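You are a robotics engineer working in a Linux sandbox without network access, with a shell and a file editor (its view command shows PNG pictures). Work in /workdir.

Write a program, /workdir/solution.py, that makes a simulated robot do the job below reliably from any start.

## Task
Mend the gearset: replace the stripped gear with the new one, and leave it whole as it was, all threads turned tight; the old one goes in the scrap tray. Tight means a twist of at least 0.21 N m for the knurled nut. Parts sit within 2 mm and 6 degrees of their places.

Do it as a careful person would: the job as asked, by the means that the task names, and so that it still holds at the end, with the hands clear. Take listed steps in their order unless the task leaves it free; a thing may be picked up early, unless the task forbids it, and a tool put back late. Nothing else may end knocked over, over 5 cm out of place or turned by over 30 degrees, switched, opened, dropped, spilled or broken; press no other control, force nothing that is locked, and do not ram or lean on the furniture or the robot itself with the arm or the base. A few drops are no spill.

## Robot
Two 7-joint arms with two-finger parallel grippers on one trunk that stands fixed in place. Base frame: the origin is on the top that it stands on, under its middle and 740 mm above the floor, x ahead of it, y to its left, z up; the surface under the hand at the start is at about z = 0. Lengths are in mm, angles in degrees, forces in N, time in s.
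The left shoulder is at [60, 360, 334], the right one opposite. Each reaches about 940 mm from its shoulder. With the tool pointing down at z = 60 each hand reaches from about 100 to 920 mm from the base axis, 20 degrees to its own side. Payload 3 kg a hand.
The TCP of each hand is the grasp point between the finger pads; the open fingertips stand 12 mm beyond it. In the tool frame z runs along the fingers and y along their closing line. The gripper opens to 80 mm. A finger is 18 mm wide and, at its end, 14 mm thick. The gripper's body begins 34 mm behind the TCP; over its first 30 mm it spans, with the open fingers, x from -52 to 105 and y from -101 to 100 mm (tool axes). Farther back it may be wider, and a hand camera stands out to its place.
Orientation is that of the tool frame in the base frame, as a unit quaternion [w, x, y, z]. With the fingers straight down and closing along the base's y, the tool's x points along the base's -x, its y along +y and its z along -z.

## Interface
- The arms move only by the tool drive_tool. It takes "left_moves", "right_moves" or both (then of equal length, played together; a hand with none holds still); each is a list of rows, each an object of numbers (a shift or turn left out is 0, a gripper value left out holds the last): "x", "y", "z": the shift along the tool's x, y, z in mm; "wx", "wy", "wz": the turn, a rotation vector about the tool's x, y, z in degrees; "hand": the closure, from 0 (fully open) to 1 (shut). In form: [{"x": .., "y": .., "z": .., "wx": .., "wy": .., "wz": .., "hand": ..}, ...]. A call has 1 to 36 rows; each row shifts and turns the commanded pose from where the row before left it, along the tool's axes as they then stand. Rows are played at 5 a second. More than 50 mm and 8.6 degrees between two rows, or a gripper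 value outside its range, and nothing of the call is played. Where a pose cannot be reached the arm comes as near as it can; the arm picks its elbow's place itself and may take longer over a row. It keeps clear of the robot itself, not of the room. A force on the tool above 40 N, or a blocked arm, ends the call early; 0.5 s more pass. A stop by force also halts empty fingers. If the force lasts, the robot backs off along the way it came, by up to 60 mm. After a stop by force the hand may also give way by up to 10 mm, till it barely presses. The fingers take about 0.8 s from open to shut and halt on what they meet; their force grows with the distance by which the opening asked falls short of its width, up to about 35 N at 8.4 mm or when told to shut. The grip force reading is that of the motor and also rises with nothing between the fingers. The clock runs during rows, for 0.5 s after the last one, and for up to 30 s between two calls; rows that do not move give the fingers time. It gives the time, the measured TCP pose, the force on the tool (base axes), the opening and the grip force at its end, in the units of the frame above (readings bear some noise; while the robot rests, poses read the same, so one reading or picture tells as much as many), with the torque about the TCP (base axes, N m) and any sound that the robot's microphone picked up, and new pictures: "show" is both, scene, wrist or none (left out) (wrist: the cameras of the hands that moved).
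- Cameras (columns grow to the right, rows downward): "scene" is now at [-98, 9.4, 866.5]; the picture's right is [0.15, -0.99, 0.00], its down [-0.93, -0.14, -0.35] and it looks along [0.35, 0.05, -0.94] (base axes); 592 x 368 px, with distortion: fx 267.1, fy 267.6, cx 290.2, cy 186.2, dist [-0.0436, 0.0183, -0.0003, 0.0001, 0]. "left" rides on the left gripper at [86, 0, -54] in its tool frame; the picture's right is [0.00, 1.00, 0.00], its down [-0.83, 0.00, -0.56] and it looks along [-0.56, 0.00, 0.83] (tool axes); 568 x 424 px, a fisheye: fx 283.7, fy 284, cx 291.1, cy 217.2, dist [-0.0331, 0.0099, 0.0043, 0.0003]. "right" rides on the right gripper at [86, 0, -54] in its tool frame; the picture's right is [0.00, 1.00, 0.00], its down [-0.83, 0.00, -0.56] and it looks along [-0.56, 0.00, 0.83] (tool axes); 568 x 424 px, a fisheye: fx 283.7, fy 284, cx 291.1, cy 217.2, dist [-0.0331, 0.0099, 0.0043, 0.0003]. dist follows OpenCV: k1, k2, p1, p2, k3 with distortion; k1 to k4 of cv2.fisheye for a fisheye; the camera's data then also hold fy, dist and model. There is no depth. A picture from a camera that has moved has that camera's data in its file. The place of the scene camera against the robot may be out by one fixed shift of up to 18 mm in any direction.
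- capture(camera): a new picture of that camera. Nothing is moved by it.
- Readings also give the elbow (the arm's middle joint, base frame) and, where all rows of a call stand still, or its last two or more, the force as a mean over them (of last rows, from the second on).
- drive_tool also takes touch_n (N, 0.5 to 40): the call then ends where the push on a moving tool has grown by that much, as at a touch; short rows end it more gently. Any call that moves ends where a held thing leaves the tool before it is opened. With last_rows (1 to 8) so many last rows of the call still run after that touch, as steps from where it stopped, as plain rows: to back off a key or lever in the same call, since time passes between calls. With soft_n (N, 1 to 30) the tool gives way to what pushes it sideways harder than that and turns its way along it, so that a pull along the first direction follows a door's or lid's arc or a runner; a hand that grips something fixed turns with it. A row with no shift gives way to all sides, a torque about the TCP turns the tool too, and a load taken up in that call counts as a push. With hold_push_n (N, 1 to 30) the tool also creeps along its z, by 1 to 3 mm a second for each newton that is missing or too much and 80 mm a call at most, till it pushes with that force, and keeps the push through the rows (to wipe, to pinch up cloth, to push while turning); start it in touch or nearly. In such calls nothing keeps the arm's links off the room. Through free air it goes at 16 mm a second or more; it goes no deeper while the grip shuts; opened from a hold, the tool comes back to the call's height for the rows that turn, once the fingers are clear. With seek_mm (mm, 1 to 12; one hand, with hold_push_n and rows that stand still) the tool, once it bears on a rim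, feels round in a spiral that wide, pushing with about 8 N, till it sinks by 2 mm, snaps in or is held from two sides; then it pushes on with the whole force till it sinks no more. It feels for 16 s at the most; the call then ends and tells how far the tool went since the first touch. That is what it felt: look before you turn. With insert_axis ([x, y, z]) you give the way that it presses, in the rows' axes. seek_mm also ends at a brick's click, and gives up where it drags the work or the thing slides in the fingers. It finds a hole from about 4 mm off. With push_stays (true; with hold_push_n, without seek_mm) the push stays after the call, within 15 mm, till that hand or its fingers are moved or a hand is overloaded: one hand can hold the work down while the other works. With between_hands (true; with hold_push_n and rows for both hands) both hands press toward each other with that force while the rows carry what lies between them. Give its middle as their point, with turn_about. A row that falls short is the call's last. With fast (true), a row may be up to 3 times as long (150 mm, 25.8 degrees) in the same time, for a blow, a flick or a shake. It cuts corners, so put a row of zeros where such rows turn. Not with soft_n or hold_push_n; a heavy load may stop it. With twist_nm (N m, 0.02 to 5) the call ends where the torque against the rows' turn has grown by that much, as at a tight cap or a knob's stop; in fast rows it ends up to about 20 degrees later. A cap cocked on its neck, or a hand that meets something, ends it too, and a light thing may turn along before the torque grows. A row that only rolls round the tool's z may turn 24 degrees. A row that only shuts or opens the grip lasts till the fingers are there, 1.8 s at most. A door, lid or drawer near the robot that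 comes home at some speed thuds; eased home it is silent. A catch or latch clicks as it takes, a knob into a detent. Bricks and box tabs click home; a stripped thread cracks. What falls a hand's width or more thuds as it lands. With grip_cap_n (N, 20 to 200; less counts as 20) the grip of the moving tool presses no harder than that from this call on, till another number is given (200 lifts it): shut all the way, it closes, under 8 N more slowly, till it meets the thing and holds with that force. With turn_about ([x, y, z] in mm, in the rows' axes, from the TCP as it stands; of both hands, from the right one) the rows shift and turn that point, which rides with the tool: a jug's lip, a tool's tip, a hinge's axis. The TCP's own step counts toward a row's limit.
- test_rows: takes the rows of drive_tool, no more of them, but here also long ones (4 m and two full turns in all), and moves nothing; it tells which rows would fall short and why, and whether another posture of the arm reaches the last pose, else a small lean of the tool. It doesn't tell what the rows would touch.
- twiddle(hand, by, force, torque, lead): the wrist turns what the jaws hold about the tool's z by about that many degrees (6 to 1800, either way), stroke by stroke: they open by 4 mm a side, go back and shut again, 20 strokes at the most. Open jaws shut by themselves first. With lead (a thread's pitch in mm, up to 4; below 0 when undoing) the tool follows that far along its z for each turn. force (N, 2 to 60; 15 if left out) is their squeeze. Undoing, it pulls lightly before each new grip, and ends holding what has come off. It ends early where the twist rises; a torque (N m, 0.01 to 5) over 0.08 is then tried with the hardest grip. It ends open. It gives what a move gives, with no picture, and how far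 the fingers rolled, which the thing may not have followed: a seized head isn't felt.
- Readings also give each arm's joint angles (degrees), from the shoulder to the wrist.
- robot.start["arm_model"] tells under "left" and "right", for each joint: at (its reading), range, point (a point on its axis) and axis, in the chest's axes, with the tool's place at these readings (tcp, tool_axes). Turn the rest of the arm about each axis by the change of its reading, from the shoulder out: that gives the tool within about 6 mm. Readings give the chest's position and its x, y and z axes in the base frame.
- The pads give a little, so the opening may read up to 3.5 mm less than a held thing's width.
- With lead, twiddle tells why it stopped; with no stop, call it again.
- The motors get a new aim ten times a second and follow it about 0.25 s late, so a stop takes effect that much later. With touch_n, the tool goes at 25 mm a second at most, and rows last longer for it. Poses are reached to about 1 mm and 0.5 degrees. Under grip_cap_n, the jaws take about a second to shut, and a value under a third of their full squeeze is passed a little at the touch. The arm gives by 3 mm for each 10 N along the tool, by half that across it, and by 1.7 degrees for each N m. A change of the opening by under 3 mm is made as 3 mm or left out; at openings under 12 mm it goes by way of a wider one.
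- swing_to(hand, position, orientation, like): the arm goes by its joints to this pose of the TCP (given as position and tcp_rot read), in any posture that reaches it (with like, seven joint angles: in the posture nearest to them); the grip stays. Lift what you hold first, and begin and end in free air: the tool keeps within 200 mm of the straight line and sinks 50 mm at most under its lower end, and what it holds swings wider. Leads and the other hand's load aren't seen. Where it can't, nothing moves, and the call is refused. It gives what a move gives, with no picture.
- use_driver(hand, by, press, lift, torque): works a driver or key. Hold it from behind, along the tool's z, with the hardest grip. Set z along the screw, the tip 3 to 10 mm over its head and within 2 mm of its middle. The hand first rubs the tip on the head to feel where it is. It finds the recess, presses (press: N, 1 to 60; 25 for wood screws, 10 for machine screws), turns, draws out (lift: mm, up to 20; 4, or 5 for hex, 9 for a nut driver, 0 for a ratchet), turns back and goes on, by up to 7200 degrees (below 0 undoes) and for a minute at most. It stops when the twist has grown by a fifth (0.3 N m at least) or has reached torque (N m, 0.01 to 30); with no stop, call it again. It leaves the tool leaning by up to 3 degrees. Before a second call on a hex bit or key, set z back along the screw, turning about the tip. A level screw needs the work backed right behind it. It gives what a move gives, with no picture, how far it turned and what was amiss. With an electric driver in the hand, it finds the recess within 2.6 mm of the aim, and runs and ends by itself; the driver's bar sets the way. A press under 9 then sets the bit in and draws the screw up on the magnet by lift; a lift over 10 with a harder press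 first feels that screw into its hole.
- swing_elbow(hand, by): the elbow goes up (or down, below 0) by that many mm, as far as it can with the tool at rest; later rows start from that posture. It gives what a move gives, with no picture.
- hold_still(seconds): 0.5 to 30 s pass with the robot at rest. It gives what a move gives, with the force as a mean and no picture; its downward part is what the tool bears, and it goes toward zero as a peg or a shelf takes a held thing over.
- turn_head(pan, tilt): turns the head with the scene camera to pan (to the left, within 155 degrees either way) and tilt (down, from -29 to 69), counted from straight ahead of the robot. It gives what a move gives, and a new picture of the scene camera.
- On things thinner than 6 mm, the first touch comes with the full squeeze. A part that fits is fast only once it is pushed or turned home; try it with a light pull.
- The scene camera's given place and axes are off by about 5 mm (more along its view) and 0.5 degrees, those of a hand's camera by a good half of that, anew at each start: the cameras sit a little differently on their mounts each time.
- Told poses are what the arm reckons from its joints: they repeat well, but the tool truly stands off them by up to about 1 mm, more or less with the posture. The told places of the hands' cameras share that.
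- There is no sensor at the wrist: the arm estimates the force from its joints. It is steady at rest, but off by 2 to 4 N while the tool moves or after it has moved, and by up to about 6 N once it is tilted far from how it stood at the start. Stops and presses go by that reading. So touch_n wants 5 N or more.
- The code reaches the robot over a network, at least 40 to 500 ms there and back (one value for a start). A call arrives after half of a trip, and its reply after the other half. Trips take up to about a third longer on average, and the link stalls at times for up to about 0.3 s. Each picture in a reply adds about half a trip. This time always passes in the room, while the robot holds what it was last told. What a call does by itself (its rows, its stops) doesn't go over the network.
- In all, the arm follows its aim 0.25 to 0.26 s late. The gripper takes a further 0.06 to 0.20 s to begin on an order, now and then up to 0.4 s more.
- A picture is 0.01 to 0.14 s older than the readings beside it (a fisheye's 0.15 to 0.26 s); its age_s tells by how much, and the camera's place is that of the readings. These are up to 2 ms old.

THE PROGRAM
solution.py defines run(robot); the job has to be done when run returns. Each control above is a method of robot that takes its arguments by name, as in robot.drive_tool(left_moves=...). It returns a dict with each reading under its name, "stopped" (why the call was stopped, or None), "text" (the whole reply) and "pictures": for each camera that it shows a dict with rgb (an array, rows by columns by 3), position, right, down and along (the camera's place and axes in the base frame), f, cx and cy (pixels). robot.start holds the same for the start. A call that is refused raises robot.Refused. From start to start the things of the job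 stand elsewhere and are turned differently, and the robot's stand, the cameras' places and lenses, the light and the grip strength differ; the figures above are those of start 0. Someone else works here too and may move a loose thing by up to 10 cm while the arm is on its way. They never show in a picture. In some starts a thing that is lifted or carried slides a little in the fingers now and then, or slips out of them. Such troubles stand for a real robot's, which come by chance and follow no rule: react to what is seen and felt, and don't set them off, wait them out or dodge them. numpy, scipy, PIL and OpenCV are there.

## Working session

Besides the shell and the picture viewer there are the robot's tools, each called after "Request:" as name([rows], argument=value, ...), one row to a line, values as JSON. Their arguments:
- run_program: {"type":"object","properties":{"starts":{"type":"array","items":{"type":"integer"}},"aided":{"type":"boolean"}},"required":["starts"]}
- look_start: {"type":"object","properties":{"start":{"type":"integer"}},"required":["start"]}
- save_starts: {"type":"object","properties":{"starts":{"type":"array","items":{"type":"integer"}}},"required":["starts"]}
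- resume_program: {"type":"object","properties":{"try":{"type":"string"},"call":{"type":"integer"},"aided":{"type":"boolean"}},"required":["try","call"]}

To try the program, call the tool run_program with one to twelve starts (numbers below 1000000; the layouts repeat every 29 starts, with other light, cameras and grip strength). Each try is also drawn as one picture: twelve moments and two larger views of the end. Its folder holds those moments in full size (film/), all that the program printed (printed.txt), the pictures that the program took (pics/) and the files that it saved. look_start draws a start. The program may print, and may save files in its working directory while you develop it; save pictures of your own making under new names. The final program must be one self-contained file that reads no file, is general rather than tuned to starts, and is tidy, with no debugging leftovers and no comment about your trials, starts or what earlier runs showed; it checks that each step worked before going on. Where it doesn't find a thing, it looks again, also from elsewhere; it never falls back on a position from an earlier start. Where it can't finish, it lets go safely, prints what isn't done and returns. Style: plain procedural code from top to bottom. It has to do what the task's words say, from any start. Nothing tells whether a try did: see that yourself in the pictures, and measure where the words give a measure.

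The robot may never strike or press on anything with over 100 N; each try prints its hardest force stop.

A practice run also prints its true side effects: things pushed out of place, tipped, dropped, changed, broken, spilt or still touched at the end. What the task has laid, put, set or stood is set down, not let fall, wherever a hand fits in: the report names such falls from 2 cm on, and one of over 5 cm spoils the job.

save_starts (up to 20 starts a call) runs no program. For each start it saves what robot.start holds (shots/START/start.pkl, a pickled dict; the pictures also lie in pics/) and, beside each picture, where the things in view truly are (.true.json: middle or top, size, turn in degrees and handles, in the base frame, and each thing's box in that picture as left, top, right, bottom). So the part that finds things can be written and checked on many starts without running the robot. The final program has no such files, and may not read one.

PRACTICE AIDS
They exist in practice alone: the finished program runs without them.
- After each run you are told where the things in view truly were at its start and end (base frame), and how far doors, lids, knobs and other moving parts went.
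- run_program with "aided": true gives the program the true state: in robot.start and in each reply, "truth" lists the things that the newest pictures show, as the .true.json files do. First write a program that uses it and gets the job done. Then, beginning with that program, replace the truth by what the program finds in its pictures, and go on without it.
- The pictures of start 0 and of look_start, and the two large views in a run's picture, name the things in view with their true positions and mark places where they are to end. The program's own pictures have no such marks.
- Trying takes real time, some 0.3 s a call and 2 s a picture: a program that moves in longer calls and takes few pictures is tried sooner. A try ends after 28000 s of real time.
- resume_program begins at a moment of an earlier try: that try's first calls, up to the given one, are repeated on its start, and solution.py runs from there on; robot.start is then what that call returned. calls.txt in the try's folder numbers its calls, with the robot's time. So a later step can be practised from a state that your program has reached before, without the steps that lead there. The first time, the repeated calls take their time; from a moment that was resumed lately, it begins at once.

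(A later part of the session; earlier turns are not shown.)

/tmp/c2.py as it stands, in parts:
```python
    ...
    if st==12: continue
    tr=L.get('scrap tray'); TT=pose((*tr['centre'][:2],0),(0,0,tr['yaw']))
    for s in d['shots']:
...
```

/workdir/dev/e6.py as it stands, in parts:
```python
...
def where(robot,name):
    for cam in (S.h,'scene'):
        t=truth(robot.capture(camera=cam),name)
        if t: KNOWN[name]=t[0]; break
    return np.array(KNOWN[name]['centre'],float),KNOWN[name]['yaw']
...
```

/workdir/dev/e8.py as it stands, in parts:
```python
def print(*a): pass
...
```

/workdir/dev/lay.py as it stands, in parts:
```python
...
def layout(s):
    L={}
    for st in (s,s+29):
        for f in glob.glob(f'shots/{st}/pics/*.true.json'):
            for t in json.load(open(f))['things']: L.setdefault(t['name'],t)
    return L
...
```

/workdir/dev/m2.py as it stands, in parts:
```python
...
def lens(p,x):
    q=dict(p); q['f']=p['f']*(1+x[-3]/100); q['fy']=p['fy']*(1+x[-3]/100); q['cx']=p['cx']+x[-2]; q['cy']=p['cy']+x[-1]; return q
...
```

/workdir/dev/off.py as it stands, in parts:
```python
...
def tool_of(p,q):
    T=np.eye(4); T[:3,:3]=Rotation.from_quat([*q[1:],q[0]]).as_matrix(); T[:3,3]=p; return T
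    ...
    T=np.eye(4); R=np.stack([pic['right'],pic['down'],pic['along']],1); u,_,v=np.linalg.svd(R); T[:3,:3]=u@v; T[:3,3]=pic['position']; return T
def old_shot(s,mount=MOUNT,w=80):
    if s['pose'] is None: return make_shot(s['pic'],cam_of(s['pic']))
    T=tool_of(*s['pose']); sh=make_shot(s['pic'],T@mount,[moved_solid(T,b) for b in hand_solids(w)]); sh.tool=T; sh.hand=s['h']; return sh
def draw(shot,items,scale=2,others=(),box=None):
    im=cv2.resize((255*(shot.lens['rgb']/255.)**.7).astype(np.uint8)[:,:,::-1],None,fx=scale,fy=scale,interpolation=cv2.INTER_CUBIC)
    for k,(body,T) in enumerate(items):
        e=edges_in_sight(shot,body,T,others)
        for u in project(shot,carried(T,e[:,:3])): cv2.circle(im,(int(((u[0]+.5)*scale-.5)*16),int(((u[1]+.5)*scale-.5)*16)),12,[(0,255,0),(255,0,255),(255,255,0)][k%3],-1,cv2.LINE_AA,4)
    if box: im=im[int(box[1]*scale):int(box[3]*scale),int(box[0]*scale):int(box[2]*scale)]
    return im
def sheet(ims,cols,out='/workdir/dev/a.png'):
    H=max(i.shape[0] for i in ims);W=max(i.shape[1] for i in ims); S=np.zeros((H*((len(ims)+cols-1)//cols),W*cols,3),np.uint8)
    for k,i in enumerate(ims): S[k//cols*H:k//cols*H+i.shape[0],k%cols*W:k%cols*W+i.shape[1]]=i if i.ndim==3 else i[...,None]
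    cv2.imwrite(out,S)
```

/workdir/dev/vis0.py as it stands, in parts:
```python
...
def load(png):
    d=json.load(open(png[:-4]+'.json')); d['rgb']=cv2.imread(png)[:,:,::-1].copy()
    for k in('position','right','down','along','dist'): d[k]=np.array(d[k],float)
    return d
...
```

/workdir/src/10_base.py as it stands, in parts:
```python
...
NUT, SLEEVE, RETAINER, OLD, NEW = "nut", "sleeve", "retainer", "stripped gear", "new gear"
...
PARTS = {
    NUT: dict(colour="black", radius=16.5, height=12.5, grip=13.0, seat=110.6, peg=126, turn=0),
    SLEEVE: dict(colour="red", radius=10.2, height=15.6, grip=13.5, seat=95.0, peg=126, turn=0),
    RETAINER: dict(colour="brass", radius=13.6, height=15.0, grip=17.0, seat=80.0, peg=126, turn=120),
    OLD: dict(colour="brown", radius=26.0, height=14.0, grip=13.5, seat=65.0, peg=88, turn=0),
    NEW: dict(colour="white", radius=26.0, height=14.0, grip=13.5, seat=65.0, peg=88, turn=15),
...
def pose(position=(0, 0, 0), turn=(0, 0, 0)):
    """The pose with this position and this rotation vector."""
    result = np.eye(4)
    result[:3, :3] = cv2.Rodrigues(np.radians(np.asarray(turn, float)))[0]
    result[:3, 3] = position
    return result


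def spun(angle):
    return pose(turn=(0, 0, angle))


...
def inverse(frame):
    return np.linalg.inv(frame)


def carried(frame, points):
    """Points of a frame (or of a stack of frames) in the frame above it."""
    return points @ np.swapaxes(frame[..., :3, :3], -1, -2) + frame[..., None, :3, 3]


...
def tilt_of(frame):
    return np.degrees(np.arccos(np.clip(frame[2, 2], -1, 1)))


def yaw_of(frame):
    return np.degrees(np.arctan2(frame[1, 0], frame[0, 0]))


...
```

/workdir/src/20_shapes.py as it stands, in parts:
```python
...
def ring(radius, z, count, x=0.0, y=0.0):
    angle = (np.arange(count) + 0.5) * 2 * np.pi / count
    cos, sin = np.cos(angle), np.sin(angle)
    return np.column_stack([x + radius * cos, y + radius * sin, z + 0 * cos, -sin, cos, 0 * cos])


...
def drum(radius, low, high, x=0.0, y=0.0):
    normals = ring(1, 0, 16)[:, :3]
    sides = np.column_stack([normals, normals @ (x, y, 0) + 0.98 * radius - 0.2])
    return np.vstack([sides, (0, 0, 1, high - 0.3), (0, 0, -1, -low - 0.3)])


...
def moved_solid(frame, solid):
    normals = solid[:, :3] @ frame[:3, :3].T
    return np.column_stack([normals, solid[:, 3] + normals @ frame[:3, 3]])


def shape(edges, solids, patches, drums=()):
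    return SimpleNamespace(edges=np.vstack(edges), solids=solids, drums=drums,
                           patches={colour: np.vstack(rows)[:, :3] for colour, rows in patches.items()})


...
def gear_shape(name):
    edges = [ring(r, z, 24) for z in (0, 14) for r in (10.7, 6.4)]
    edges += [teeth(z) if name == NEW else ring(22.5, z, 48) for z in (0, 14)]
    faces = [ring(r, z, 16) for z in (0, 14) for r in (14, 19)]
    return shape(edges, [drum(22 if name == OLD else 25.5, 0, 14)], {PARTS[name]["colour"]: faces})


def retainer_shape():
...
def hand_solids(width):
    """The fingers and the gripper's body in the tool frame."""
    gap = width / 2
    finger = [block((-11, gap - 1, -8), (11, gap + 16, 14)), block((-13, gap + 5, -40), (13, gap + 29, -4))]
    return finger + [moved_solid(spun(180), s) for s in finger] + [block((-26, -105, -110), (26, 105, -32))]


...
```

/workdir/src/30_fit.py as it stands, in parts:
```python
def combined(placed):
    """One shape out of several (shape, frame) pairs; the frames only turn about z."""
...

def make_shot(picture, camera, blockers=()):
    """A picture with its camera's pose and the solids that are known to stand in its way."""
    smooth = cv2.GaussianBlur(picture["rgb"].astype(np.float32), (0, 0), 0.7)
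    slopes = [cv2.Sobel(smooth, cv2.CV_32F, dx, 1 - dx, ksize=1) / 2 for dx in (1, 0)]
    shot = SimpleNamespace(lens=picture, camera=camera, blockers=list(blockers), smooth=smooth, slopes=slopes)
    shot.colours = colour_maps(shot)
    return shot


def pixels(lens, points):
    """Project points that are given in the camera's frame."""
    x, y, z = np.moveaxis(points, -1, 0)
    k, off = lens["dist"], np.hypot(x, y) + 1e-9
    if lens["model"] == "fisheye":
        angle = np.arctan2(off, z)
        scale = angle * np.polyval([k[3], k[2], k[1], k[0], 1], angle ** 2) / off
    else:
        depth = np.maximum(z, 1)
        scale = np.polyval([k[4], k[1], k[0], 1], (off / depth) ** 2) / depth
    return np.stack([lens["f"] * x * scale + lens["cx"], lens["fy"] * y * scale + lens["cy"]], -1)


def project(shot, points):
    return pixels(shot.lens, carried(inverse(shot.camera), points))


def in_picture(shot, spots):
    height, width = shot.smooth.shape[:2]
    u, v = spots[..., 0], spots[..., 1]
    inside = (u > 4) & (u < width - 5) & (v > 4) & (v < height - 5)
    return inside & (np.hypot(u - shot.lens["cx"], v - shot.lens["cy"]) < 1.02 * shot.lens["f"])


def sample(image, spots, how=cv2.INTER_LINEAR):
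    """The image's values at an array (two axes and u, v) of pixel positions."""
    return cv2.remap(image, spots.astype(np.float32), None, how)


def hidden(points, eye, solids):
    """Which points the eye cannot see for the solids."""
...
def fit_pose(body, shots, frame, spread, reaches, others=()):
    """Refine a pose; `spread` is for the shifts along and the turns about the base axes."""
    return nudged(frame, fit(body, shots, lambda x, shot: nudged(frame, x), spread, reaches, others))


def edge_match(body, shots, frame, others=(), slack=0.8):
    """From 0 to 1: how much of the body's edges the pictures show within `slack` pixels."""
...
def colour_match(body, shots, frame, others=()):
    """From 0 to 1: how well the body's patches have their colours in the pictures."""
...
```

View /workdir/dev/a.png

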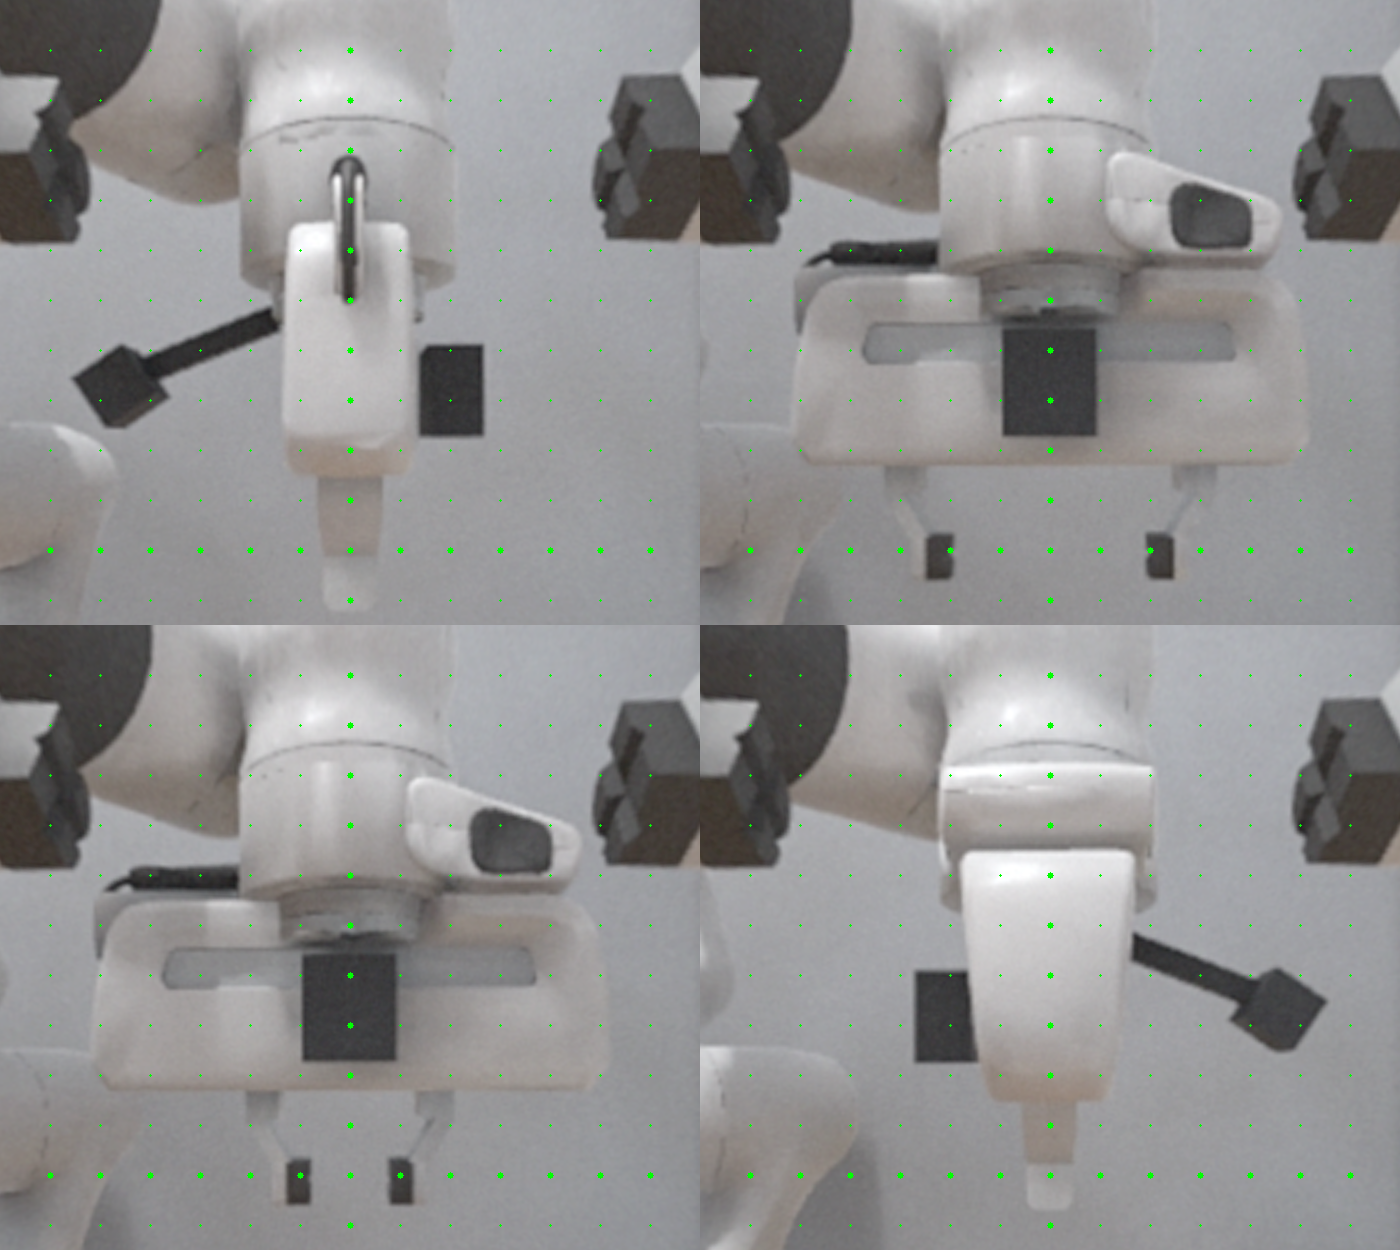

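```bash
cd /workdir; sed -i "s/tr=L.get('scrap tray'); TT=pose((\*tr\['centre'\]\[:2\],0)/tr=L.get('scrap'); TT=pose((*tr['top'][:2],0)/" /tmp/c2.py; python /tmp/c2.py
```

```text
table      54472 [-0.06 -0.03 -0.    0.03  0.06] [-0.09 -0.05  0.    0.06  0.11] [-0.62 -0.29  0.    0.21  0.35]
blue       1596 [-0.5  -0.47 -0.41 -0.34 -0.28] [0.39 0.43 0.51 0.56 0.58] [-1.09 -0.75 -0.25  0.01  0.24]
wood       2253 [-0.08 -0.05 -0.02  0.01  0.04] [-0.08 -0.02  0.05  0.11  0.16] [-0.8  -0.44 -0.06  0.18  0.35]
black      3556 [-0.34 -0.3  -0.27 -0.13  0.  ] [-0.01  0.22  0.41  0.47  0.52] [-1.58 -1.35 -0.92 -0.35  0.02]
red        122 [0.27 0.38 0.91 1.09 1.22] [-0.36 -0.15  0.03  0.14  0.22] [-2.03 -1.81 -1.4  -1.06 -0.82]
brass      3600 [-0.23 -0.16 -0.12  0.    0.8 ] [-0.65 -0.33 -0.18  0.    0.18] [-1.72 -0.69 -0.12  0.53  1.04]
brown      2175 [-0.09 -0.03  0.    0.03  0.07] [-0.15 -0.07  0.02  0.09  0.15] [-0.69 -0.3   0.    0.19  0.28]
white      4942 [-0.29 -0.27 -0.25 -0.24 -0.22] [0.23 0.28 0.32 0.35 0.37] [-0.13  0.2   0.49  0.76  0.86]
tray red   3721 [0.38 0.52 0.7  1.16 1.39] [0.08 0.17 0.27 0.33 0.36] [-2.17 -1.64 -0.74 -0.31 -0.1 ]
tray wood  1630 [-0.06 -0.04 -0.01  0.04  0.21] [-0.05  0.01  0.07  0.13  0.19] [-0.79 -0.44 -0.13  0.1   0.26]
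nut black  2787 [-0.33 -0.29 -0.25 -0.1   0.01] [-0.04  0.18  0.39  0.47  0.53] [-1.6  -1.35 -0.93 -0.35  0.03]
```

View /workdir/dev/a.png

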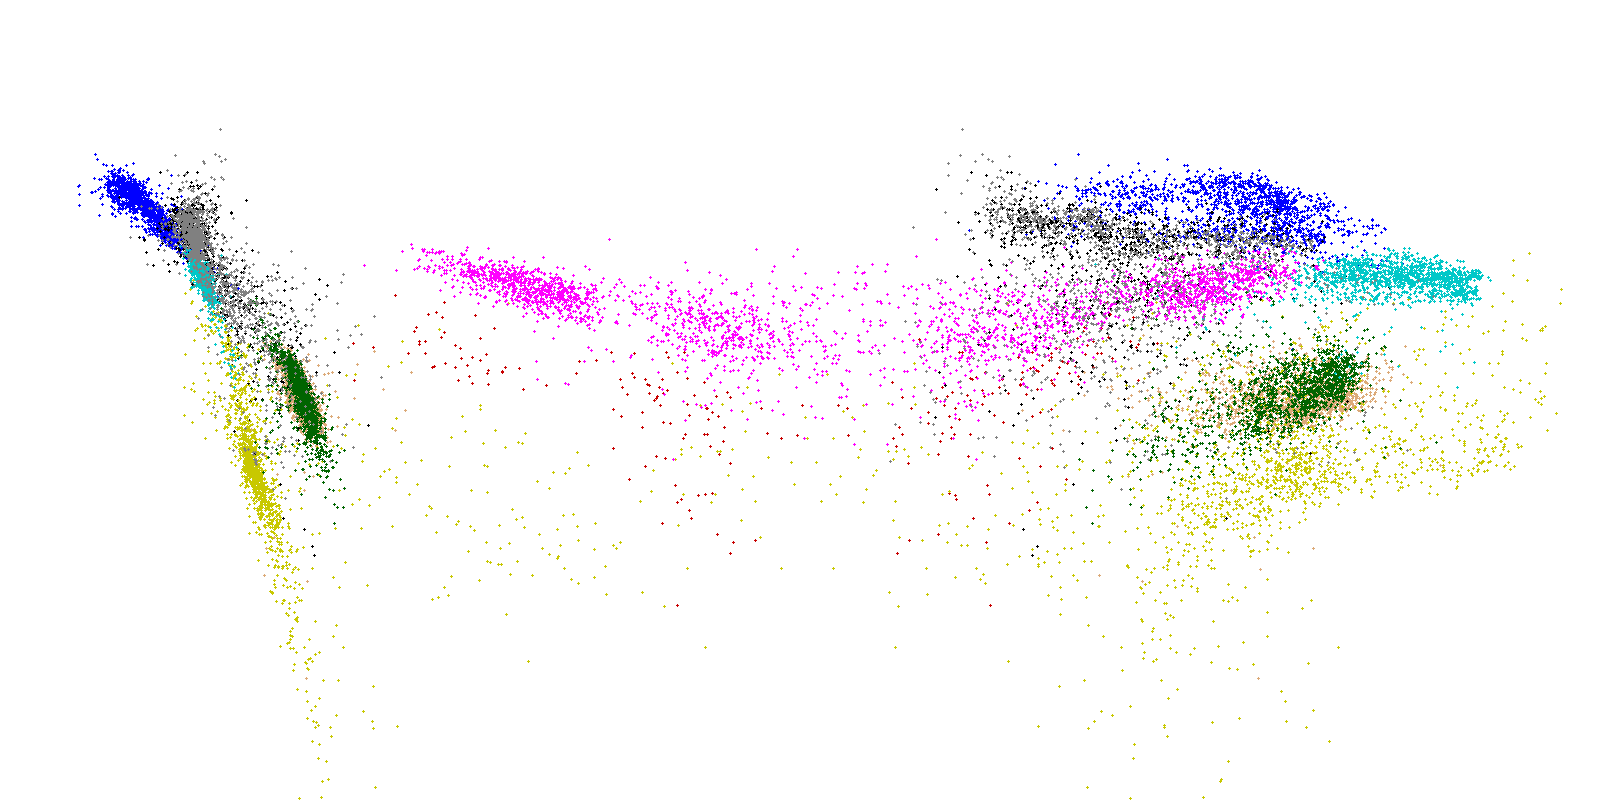

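```bash
cd /workdir; cat > /tmp/c3.py <<'EOF'
exec(open('/workdir/dev/off.py').read())
R={}
for st in range(40):
    s=pickle.load(open(f'/workdir/shots/{st}/start.pkl','rb'))
    for c,p in s['pictures'].items():
        lg=np.log(cv2.GaussianBlur(p['rgb'].astype(np.float32),(0,0),1)+2); a,b,l=lg[...,0]-lg[...,1],lg[...,2]-lg[...,1],lg[...,1]
        m=(a-b>.4)&(a>.1)&(a<.6)&(b<-.15)&(b>-.8)&(l>3.3)
        R.setdefault(c,[]).append([np.median(a[m]),np.median(b[m]),np.exp(np.median(l[m])),m.mean()])
for c,v in R.items(): print(c); print(np.percentile(v,[0,10,50,90,100],axis=0).T)
for st in (0,4,21):
    d=pickle.load(open(f'/workdir/runs/007_start{st}/shots.pkl','rb')); out=[]
    for s in d['shots']:
        lg=np.log(cv2.GaussianBlur(s['pic']['rgb'].astype(np.float32),(0,0),1)+2); a,b,l=lg[...,0]-lg[...,1],lg[...,2]-lg[...,1],lg[...,1]
        m=(a-b>.4)&(a>.1)&(a<.6)&(b<-.15)&(b>-.8)&(l>3.3); out.append(f"{s['h'][0]} {np.median(a[m]):.2f} {np.median(b[m]):.2f} {np.exp(np.median(l[m])):.0f}")
    print(' | '.join(out))
EOF
python /tmp/c3.py
```

```text
scene
[[  0.2    0.25   0.28   0.31   0.38]
 [ -0.45  -0.42  -0.37  -0.33  -0.2 ]
 [ 60.49  75.73  85.47 103.16 124.22]
 [  0.18   0.22   0.26   0.31   0.77]]
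right
[[ 0.22  0.24  0.29  0.32  0.36]
 [-0.48 -0.44 -0.4  -0.35 -0.27]
 [49.22 61.6  72.72 85.23 94.54]
 [ 0.06  0.15  0.26  0.32  0.37]]
left
[[ 0.22  0.25  0.28  0.31  0.37]
 [-0.45 -0.43 -0.39 -0.34 -0.28]
 [52.43 62.15 78.62 91.28 98.68]
 [ 0.17  0.23  0.32  0.4   0.43]]
r 0.30 -0.39 75 | l 0.28 -0.36 70 | r 0.30 -0.39 81 | l 0.28 -0.37 75 | s 0.33 -0.39 85 | r 0.31 -0.42 78 | r 0.29 -0.38 82 | r 0.30 -0.41 79 | r 0.31 -0.42 67 | r 0.30 -0.38 71 | r 0.31 -0.42 79 | r 0.30 -0.41 78
r 0.30 -0.32 91 | l 0.22 -0.29 101 | r 0.29 -0.31 100 | l 0.22 -0.29 99 | s 0.28 -0.33 106 | r 0.30 -0.33 91 | r 0.29 -0.30 93 | r 0.29 -0.31 89 | r 0.30 -0.32 82 | r 0.29 -0.30 97 | r 0.30 -0.33 91 | r 0.29 -0.31 106
r 0.26 -0.38 69 | l 0.27 -0.37 68 | r 0.25 -0.34 89 | l 0.28 -0.38 67 | s 0.26 -0.35 87 | l 0.28 -0.39 59 | l 0.28 -0.39 64 | l 0.27 -0.36 64 | l 0.27 -0.37 62 | l 0.27 -0.38 67 | l 0.28 -0.38 65 | l 0.27 -0.37 65
```

```bash
cd /workdir; python - <<'EOF'
s=open('src/30_fit.py').read()
new='''def ramp(values, zero, one):
    return np.clip((values - zero) / (one - zero), 0, 1)


def colour_maps(shot):
    """For each colour a picture from 0 to 1. Colours are measured against the bench's wood."""
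    logs = np.log(shot.smooth + 2)
    tones = np.dstack([logs[..., 0] - logs[..., 1], logs[..., 2] - logs[..., 1], logs[..., 1]])
    spots = project(shot, np.mgrid[60:500:10, -450:450:10, 0:1].reshape(3, -1).T)
    bench = sample(tones, spots[None])[0][in_picture(shot, spots)]
    for some in (bench, tones[::4, ::4].reshape(-1, 3), np.tile((0.29, -0.38, 4.3), (99, 1))):
        wood = some[(np.abs(some[:, 0] - 0.3) < 0.17) & (np.abs(some[:, 1] + 0.42) < 0.25) & (some[:, 2] > 3.3)]
        if len(wood) > 50:
            break
    red, blue, light = np.moveaxis((tones - np.median(wood, 0)).astype(np.float32), 2, 0)
    green = -red - 0.42 * blue
    maps = {"wood": ramp(np.abs(green), 0.14, 0.08) * ramp(blue, 0.23, 0.15) * ramp(light, -1.4, -1.0),
            "brass": ramp(green, 0.07, 0.13) * ramp(blue, 0.2, 0.05),
            "red": ramp(red, 0.15, 0.35),
            "grey": ramp(blue, 0.12, 0.24) * ramp(red, 0, -0.12),
            "blue": ramp(red, -0.26, -0.34) * ramp(blue, 0.25, 0.35)}
    maps["white"] = maps["grey"] * ramp(light, -0.3, 0.1)
    maps["black"] = np.maximum(maps["grey"], ramp(light, -0.8, -1.2)) * ramp(light, 0.1, -0.4) * (1 - maps["red"])
    return maps


def pixels('''
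s=s.replace('def pixels(',new,1); open('src/30_fit.py','w').write(s)
s=open('src/20_shapes.py').read()
s=s.replace('''    faces = [ring(r, z, 16) for z in (0, 14) for r in (14, 19)]
    return shape(edges, [drum(22 if name == OLD else 25.5, 0, 14)], {PARTS[name]["colour"]: faces})''','''    faces = [ring(r, z, 16) for z in (0, 14) for r in (14, 19)]
    if name == NEW:
        return shape(edges, [drum(25.5, 0, 14)], {"white": faces})
    return shape(edges, [drum(22, 0, 14)], {"wood": faces, "grey": [ring(8, z, 16) for z in (0, 14)]})''')
open('src/20_shapes.py','w').write(s)
s=open('src/10_base.py').read().replace('colour="brown"','colour="grey"'); open('src/10_base.py','w').write(s)
EOF
cat > /tmp/c4.py <<'EOF'
exec(open('/workdir/dev/off.py').read())
X,Y=np.meshgrid(np.arange(800,-100,-5.),np.arange(760,-760,-5.),indexing='ij'); ims=[]
for st in (0,7,10,13,21,4):
    d=pickle.load(open(f'/workdir/runs/007_start{st}/shots.pkl','rb')); t=time.time()
    sh=[old_shot(s) for s in d['shots'][:5]]
    Z=np.arange(0,300,10.); free=np.zeros((len(Z),)+X.shape,bool)
    for s in sh:
        w=cv2.blur(s.colours['wood'],(3,3))
        for i,z in enumerate(Z):
            uv=project(s,np.dstack([X,Y,z+0*X])); free[i]|=(sample(w,uv)>.7)&in_picture(s,uv)
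    low=np.where(free.any(0),free.argmax(0),30)*10; high=np.where((~free).any(0),30-(~free)[::-1].argmax(0),0)*10
    print(time.time()-t)
    for H in(low,high): ims.append(cv2.resize(cv2.applyColorMap((H*.85).astype(np.uint8),cv2.COLORMAP_TURBO),None,fx=1.5,fy=1.5,interpolation=0))
sheet(ims,4)
EOF
python /tmp/c4.py
```

```text
0.8636136054992676
1.2546842098236084
0.7793312072753906
0.7642951011657715
0.785942554473877
0.7749252319335938
```

View /workdir/dev/a.png

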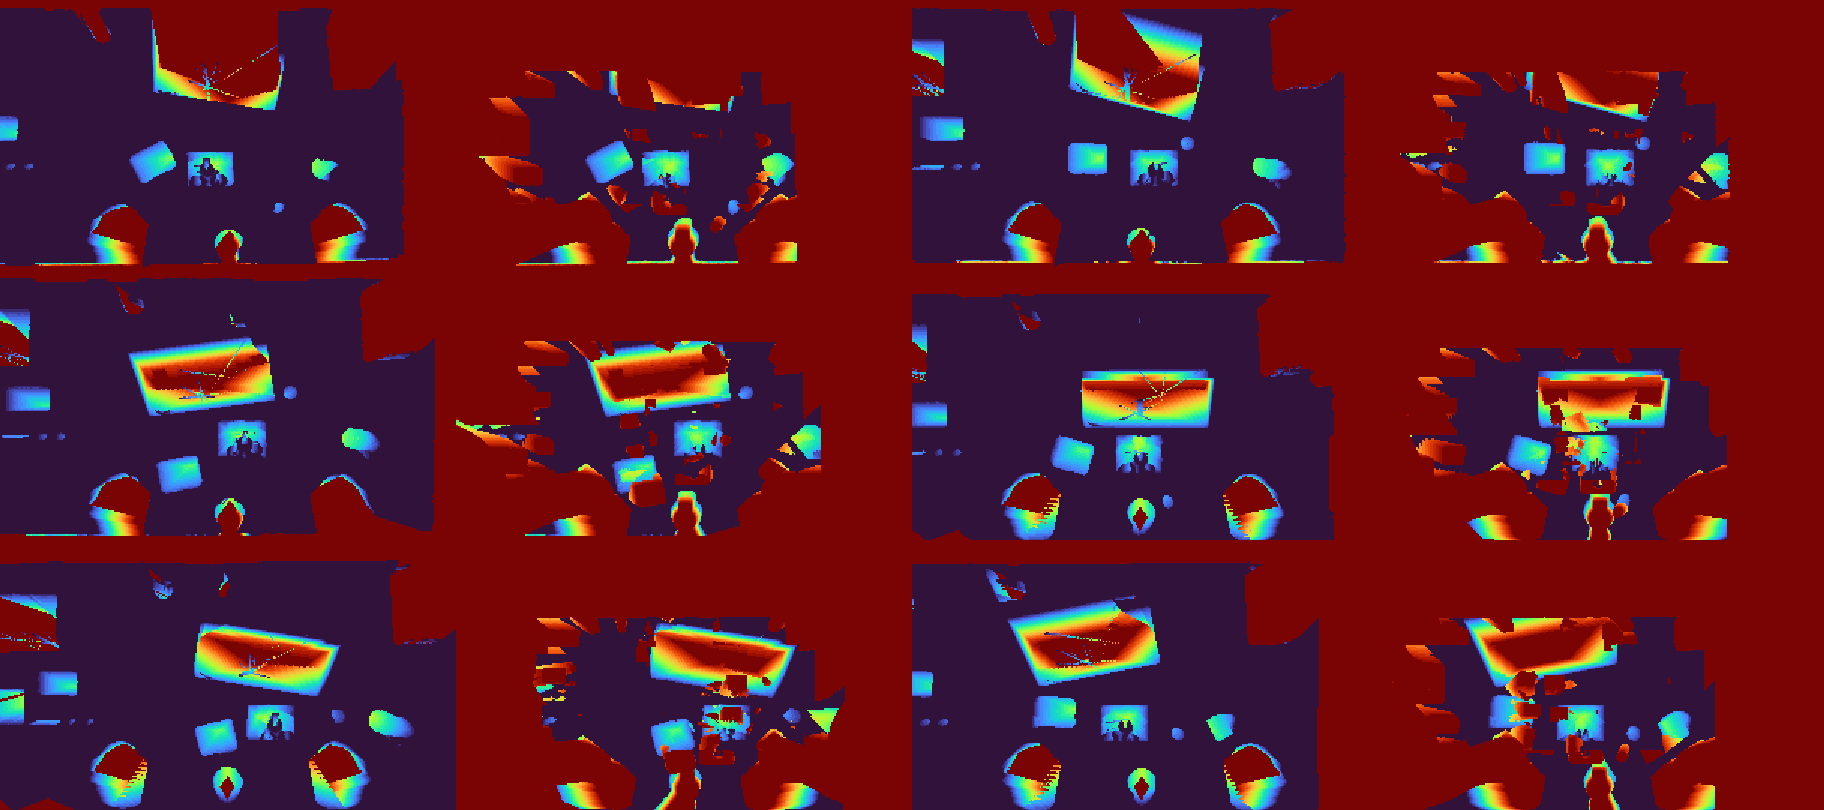

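```bash
cd /workdir; cat > src/40_find.py <<'EOF'

# ---------------------------------------------------------------- finding things

def middle(name, frame):
    return carried(frame, np.array([0, 0, PARTS[name]["height"] / 2]))[0]


def colour_scores(body, shots, frames):
    """A quick colour_match for a stack of poses, with no regard to what is hidden."""
    total = 0
    for shot in shots:
        for colour, points in body.patches.items():
            total = total + sample(shot.colours[colour], project(shot, carried(frames, points[::2]))).mean(1)
    return total


def colour_peaks(shots, colour, size, centre, radius, count):
    """Places round `centre`, and at its height, where the pictures show a blob of this colour and size."""
    step = max(2.0, size / 12)
    across = np.arange(-radius - size, radius + size, step)
    places = np.stack(np.meshgrid(centre[0] + across, centre[1] + across, centre[2:], indexing="ij"), -1)[:, :, 0]
    total, views = 0, 0.3
    for shot in shots:
        spots = project(shot, places)
        clear = in_picture(shot, spots) * (1 - sample(shot.hand_mask, spots))
        total, views = total + clear * sample(shot.colours[colour], spots), views + clear
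    share = total / views
    blob = ndimage.gaussian_filter(share, 0.3 * size / step) - 1.3 * ndimage.gaussian_filter(share, 0.8 * size / step)
    tops = (blob == ndimage.maximum_filter(blob, int(size / step))) & (blob > 0.02)
    tops &= np.linalg.norm(places - centre, axis=2) < radius
    return places[tops][np.argsort(-blob[tops])[:count]]


def shifted_about(frame, span, steps):
    """Copies of a pose on a level grid that reaches `span` to each side."""
    frames = np.tile(frame, (steps * steps, 1, 1))
    frames[:, :2, 3] += np.mgrid[-span:span:steps * 1j, -span:span:steps * 1j].reshape(2, -1).T
    return frames


def best_fit(body, shots, guesses, span, spread, keep, others=()):
    """Slide each guess to where its colours suit, fit the best ones by their edges: the best match and pose."""
    starts = []
    for guess in guesses:
        frames = shifted_about(guess, span, 7)
        scores = colour_scores(body, shots, frames)
        start = guess.copy()
        start[:3, 3] = np.average(frames[:, :3, 3], 0, np.exp(40 * (scores - scores.max()) / len(shots)))
        starts.append((scores.max(), start))
    best = 0.0, None
    for _, start in sorted(starts, key=lambda entry: -entry[0])[:keep]:
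        frame = fit_pose(body, shots, start, spread, (6, 4, 3, 2, 1.5), others)
        match = edge_match(body, shots, frame, others) * colour_match(body, shots, frame, others)
        best = max(best, (match, frame), key=lambda entry: entry[0])
    return best


def seat_of(job, name):
    """Where the part belongs in the gearset."""
    x, y = PINS[job.pin] if name in (OLD, NEW) else (0, 0)
    return job.poses[MOTOR] @ pose((x, y, PARTS[name]["seat"]))


def is_seated(job, name):
    if name not in job.poses or tilt_of(job.poses[name]) > 5:
        return False
    offset = (inverse(seat_of(job, name)) @ job.poses[name])[:3, 3]
    return np.hypot(offset[0], offset[1]) < 2 and abs(offset[2]) < 1.8


def gearset_shape(job, without=None):
    """The motor with its two sound gears and the parts that are in their seats."""
    placed = [(SHAPES[MOTOR], pose())]
    placed += [(SHAPES[NEW], pose((*pin, 65), (0, 0, job.phase))) for k, pin in enumerate(PINS) if k != job.pin]
    placed += [(SHAPES[name], inverse(job.poses[MOTOR]) @ seat_of(job, name))
               for name in PARTS if name != without and is_seated(job, name)]
    return combined(placed)


def solids_of(job, without=None):
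    """The solids of the gearset and the tray in the base frame."""
    solids = [moved_solid(job.poses[MOTOR], solid) for solid in gearset_shape(job, without).solids]
    if TRAY in job.poses and without != TRAY:
        solids += [moved_solid(job.poses[TRAY], solid) for solid in SHAPES[TRAY].solids]
    return solids


def move_gearset(job, frame):
    """Take a new pose for the gearset, and the seated parts along with it."""
    for name in [name for name in PARTS if is_seated(job, name)]:
        job.poses[name] = frame @ inverse(job.poses[MOTOR]) @ job.poses[name]
    job.poses[MOTOR] = frame


def sight_gearset(job, shots, centre, radius):
    """Find the gearset anywhere near `centre`; says whether it was found."""
    body = gearset_shape(job)
    peaks = colour_peaks(shots, "blue", 170, np.array([centre[0], centre[1], 5]), radius, 3)
    guesses = [pose((x, y, 0), (0, 0, yaw)) for x, y, _ in peaks for yaw in range(0, 360, 10)]
    match, frame = best_fit(body, shots, guesses, 24, (5, 5, 1, 0.1, 0.1, 5), 5)
    if match > 0.1:
        move_gearset(job, frame)
    return match > 0.1


def worn_pin(job, shots):
    """The number of the pin whose gear is not white."""
    return int(np.argmin([colour_match(SHAPES[NEW], shots, job.poses[MOTOR] @ pose((*pin, 65))) for pin in PINS]))


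def sight_tray(job, shots, centre, radius, others=()):
    peaks = colour_peaks(shots, "red", 120, np.array([centre[0], centre[1], 16]), radius, 3)
    guesses = [pose((x, y, 0), (0, 0, yaw)) for x, y, _ in peaks for yaw in range(0, 180, 10)]
    match, frame = best_fit(SHAPES[TRAY], shots, guesses, 18, (5, 5, 1, 0.1, 0.1, 5), 3, solids_of(job, TRAY) + list(others))
    if match > 0.1:
        job.poses[TRAY] = frame
    return match > 0.1


def attitudes(name, fallen):
    """The ways in which a part may lie, as poses over the origin of its support."""
    part = PARTS[name]
    turns = [spun(yaw) for yaw in np.arange(0, part["turn"] or 1, (part["turn"] or 12) / (12 if name == RETAINER else 3))]
    if not fallen:
        return turns if part["turn"] else turns[:1]
    if name == RETAINER:
        return turns + [turn @ pose((0, 0, part["height"]), (180, 0, 0)) for turn in turns]
    on_edge = pose((0, 0, part["radius"]), (0, 90, 0)) @ pose((0, 0, -part["height"] / 2))
    return attitudes(name, False) + [spun(yaw) @ on_edge for yaw in range(0, 180, 20)]


def blobs_of(name, shots, centre, radius, count):
    """Places where the part's colour shows; `centre` lies on the support."""
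    size = {RETAINER: 45, OLD: 22}.get(name, 2.2 * PARTS[name]["radius"])
    above = np.add(centre, (0, 0, PARTS[name]["height"] * (1 if name == OLD else 0.6)))
    return colour_peaks(shots, PARTS[name]["colour"], size, above, radius, count)


def sight_part(job, name, shots, centre, radius, fallen=False):
    """The match and pose of a part that lies near `centre`, a point on its support."""
    spread = (5, 5, 6, 15, 15, 15) if fallen else (4, 4, 0.5, 0.2, 0.2, 6)
    guesses = [pose((x, y, centre[2])) @ attitude
               for x, y, _ in blobs_of(name, shots, centre, radius, 3) for attitude in attitudes(name, fallen)]
    return best_fit(SHAPES[name], shots, guesses, 7, spread, 10 if fallen else 6, solids_of(job, name))

EOF
python - <<'EOF'
s=open('/workdir/src/30_fit.py').read()
old=s[s.index('def make_shot'):s.index('def ramp')]
new='''def make_shot(picture, tool, mount, width):
    """A hand camera's picture with its pose, its slopes and colours, and what the hand hides of it."""
    smooth = cv2.GaussianBlur(picture["rgb"].astype(np.float32), (0, 0), 0.7)
    shot = SimpleNamespace(lens=picture, tool=tool, camera=tool @ mount, smooth=smooth,
                           slopes=[cv2.Sobel(smooth, cv2.CV_32F, dx, 1 - dx, ksize=1) / 2 for dx in (1, 0)],
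                           blockers=[moved_solid(tool, solid) for solid in hand_solids(width)])
    v, u = np.mgrid[2:smooth.shape[0]:4, 2:smooth.shape[1]:4]
    u, v = (u - picture["cx"]) / picture["f"], (v - picture["cy"]) / picture["fy"]
    angle = np.hypot(u, v) * (1 + 0.025 * (u * u + v * v))
    rays = np.dstack([u * np.sinc(angle / np.pi), v * np.sinc(angle / np.pi), np.cos(angle)])
    behind = hidden(carried(shot.camera, 300 * rays.reshape(-1, 3)), shot.camera[:3, 3], shot.blockers)
    shot.hand_mask = cv2.resize(behind.reshape(u.shape).astype(np.float32), smooth.shape[1::-1])
    shot.colours = {colour: share * (1 - shot.hand_mask) for colour, share in colour_maps(shot).items()}
    return shot


'''
s=s.replace(old,new)
old=s[s.index('    k, off = lens["dist"]'):s.index('    return np.stack([lens["f"]')]
s=s.replace(old,'''    off = np.hypot(x, y) + 1e-9
    angle = np.arctan2(off, z)
    scale = angle * np.polyval([*lens["dist"][::-1], 1], angle ** 2) / off
''').replace('"""Project points that are given in the camera\'s frame."""','"""Project points, given in the camera\'s frame, through its fisheye lens."""')
open('/workdir/src/30_fit.py','w').write(s)
s=open('/workdir/dev/off.py').read()
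old=s[s.index('def old_shot'):s.index('def draw')]
s=s.replace(old,'''def old_shot(s,mount=MOUNT,w=80):
    sh=make_shot(s['pic'],tool_of(*s['pose']),mount,w); sh.hand=s['h']; return sh
''')
open('/workdir/dev/off.py','w').write(s)
EOF
cat > /tmp/c5.py <<'EOF'
exec(open('/workdir/dev/off.py').read())
sys.path.insert(0,'/workdir/dev'); from lay import layout
_bf=best_fit
def best_fit(*a,**k):
    r=_bf(*a,**k); M.append(round(float(r[0]),2)); return r
ims=[]
for st in (0,2,4,7,10,12,13,15,17,18,21,24):
    d=pickle.load(open(f'/workdir/runs/007_start{st}/shots.pkl','rb')); L=layout(st); t=time.time(); M=[]
    sh=[old_shot(s) for s in d['shots'][:4]]
    job=SimpleNamespace(poses={MOTOR:pose()},pin=0,phase=0)
    for n in(NUT,SLEEVE,RETAINER,OLD): job.poses[n]=seat_of(job,n)
    sight_gearset(job,sh,(300,0),600); B=job.poses[MOTOR]; t1=time.time()-t
    sight_tray(job,sh,(300,0),600); T=job.poses[TRAY]
    m,N=sight_part(job,NEW,sh,np.array([300,0,0.]),600)
    print(st,M,B[:2,3]-L['knurled nut']['centre'][:2],round(yaw_of(B),1),worn_pin(job,sh),T[:2,3]-L['scrap']['top'][:2],round((yaw_of(T)-L['scrap']['yaw']+90)%180-90,1),N[:2,3]-L['new gear']['centre'][:2],round(t1,1),round(time.time()-t,1),len(blobs_of(NEW,sh,np.array([300,0,0.]),600,20)))
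    if st in(0,21):
        for s in sh[2:]:
            s.lens['rgb']=(s.lens['rgb']*(1-.5*s.hand_mask[...,None]*[0,1,1])).astype(np.uint8); ims.append(draw(s,[(gearset_shape(job),B),(SHAPES[TRAY],T),(SHAPES[NEW],N)],1.5))
sheet(ims,2)
EOF
python /tmp/c5.py
```

```text
0 [0.34, 0.47, 0.23] [-2.52 -3.42] -0.6 0 [-1.87 -2.57] 0.8 [-5.82 -4.76] 3.1 4.1 20
2 [0.32, 0.49, 0.23] [-2.3  1.2] -0.5 0 [-5.65  2.99] -0.3 [-2.9   3.14] 3.3 4.3 20
4 [0.11, 0.55, 0.21] [  1.79 -13.39] 19.8 0 [-2.36 -4.67] -0.9 [-2.8  -4.28] 3.1 4.2 20
7 [0.37, 0.56, 0.25] [-0.08 -1.64] -0.0 0 [-0.33 -2.08] -0.1 [ 0.13 -1.32] 3.1 4.2 20
10 [0.32, 0.5, 0.1] [-3.95 -2.96] -0.6 0 [-2.84 -3.87] 0.5 [-154.35 -191.01] 3.2 4.1 20
12 [0.1, 0.62, 0.24] [-245.  140.] 0.0 0 [ 4.1  -0.74] 0.4 [ 2.84 -2.35] 3.1 4.1 20
13 [0.37, 0.62, 0.24] [-3.72  1.09] -0.1 0 [-1.97  0.14] 0.1 [-5.46 -1.64] 3.1 4.1 20
15 [0.27, 0.44, 0.2] [-0.91 -0.15] 1.0 0 [-2.37 -0.44] 0.1 [ 1.18 -1.78] 3.1 4.1 20
17 [0.37, 0.65, 0.18] [ 0.3  -2.12] -0.1 0 [ 2.34 -3.02] -0.1 [-0.1  -1.61] 3.1 4.1 20
18 [0.17, 0.51, 0.13] [2.83 1.77] 0.0 0 [6.27 0.87] 0.1 [-7.4  -9.38] 3.3 4.4 20
21 [0.11, 0.55, 0.19] [ 5.32 24.79] -19.8 0 [1.96 4.43] 0.5 [0.98 4.59] 3.3 4.3 20
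24 [0.14, 0.55, 0.21] [-1.95  6.92] -179.5 2 [-2.37  2.53] 0.6 [-3.88 -0.17] 3.4 4.6 20
```

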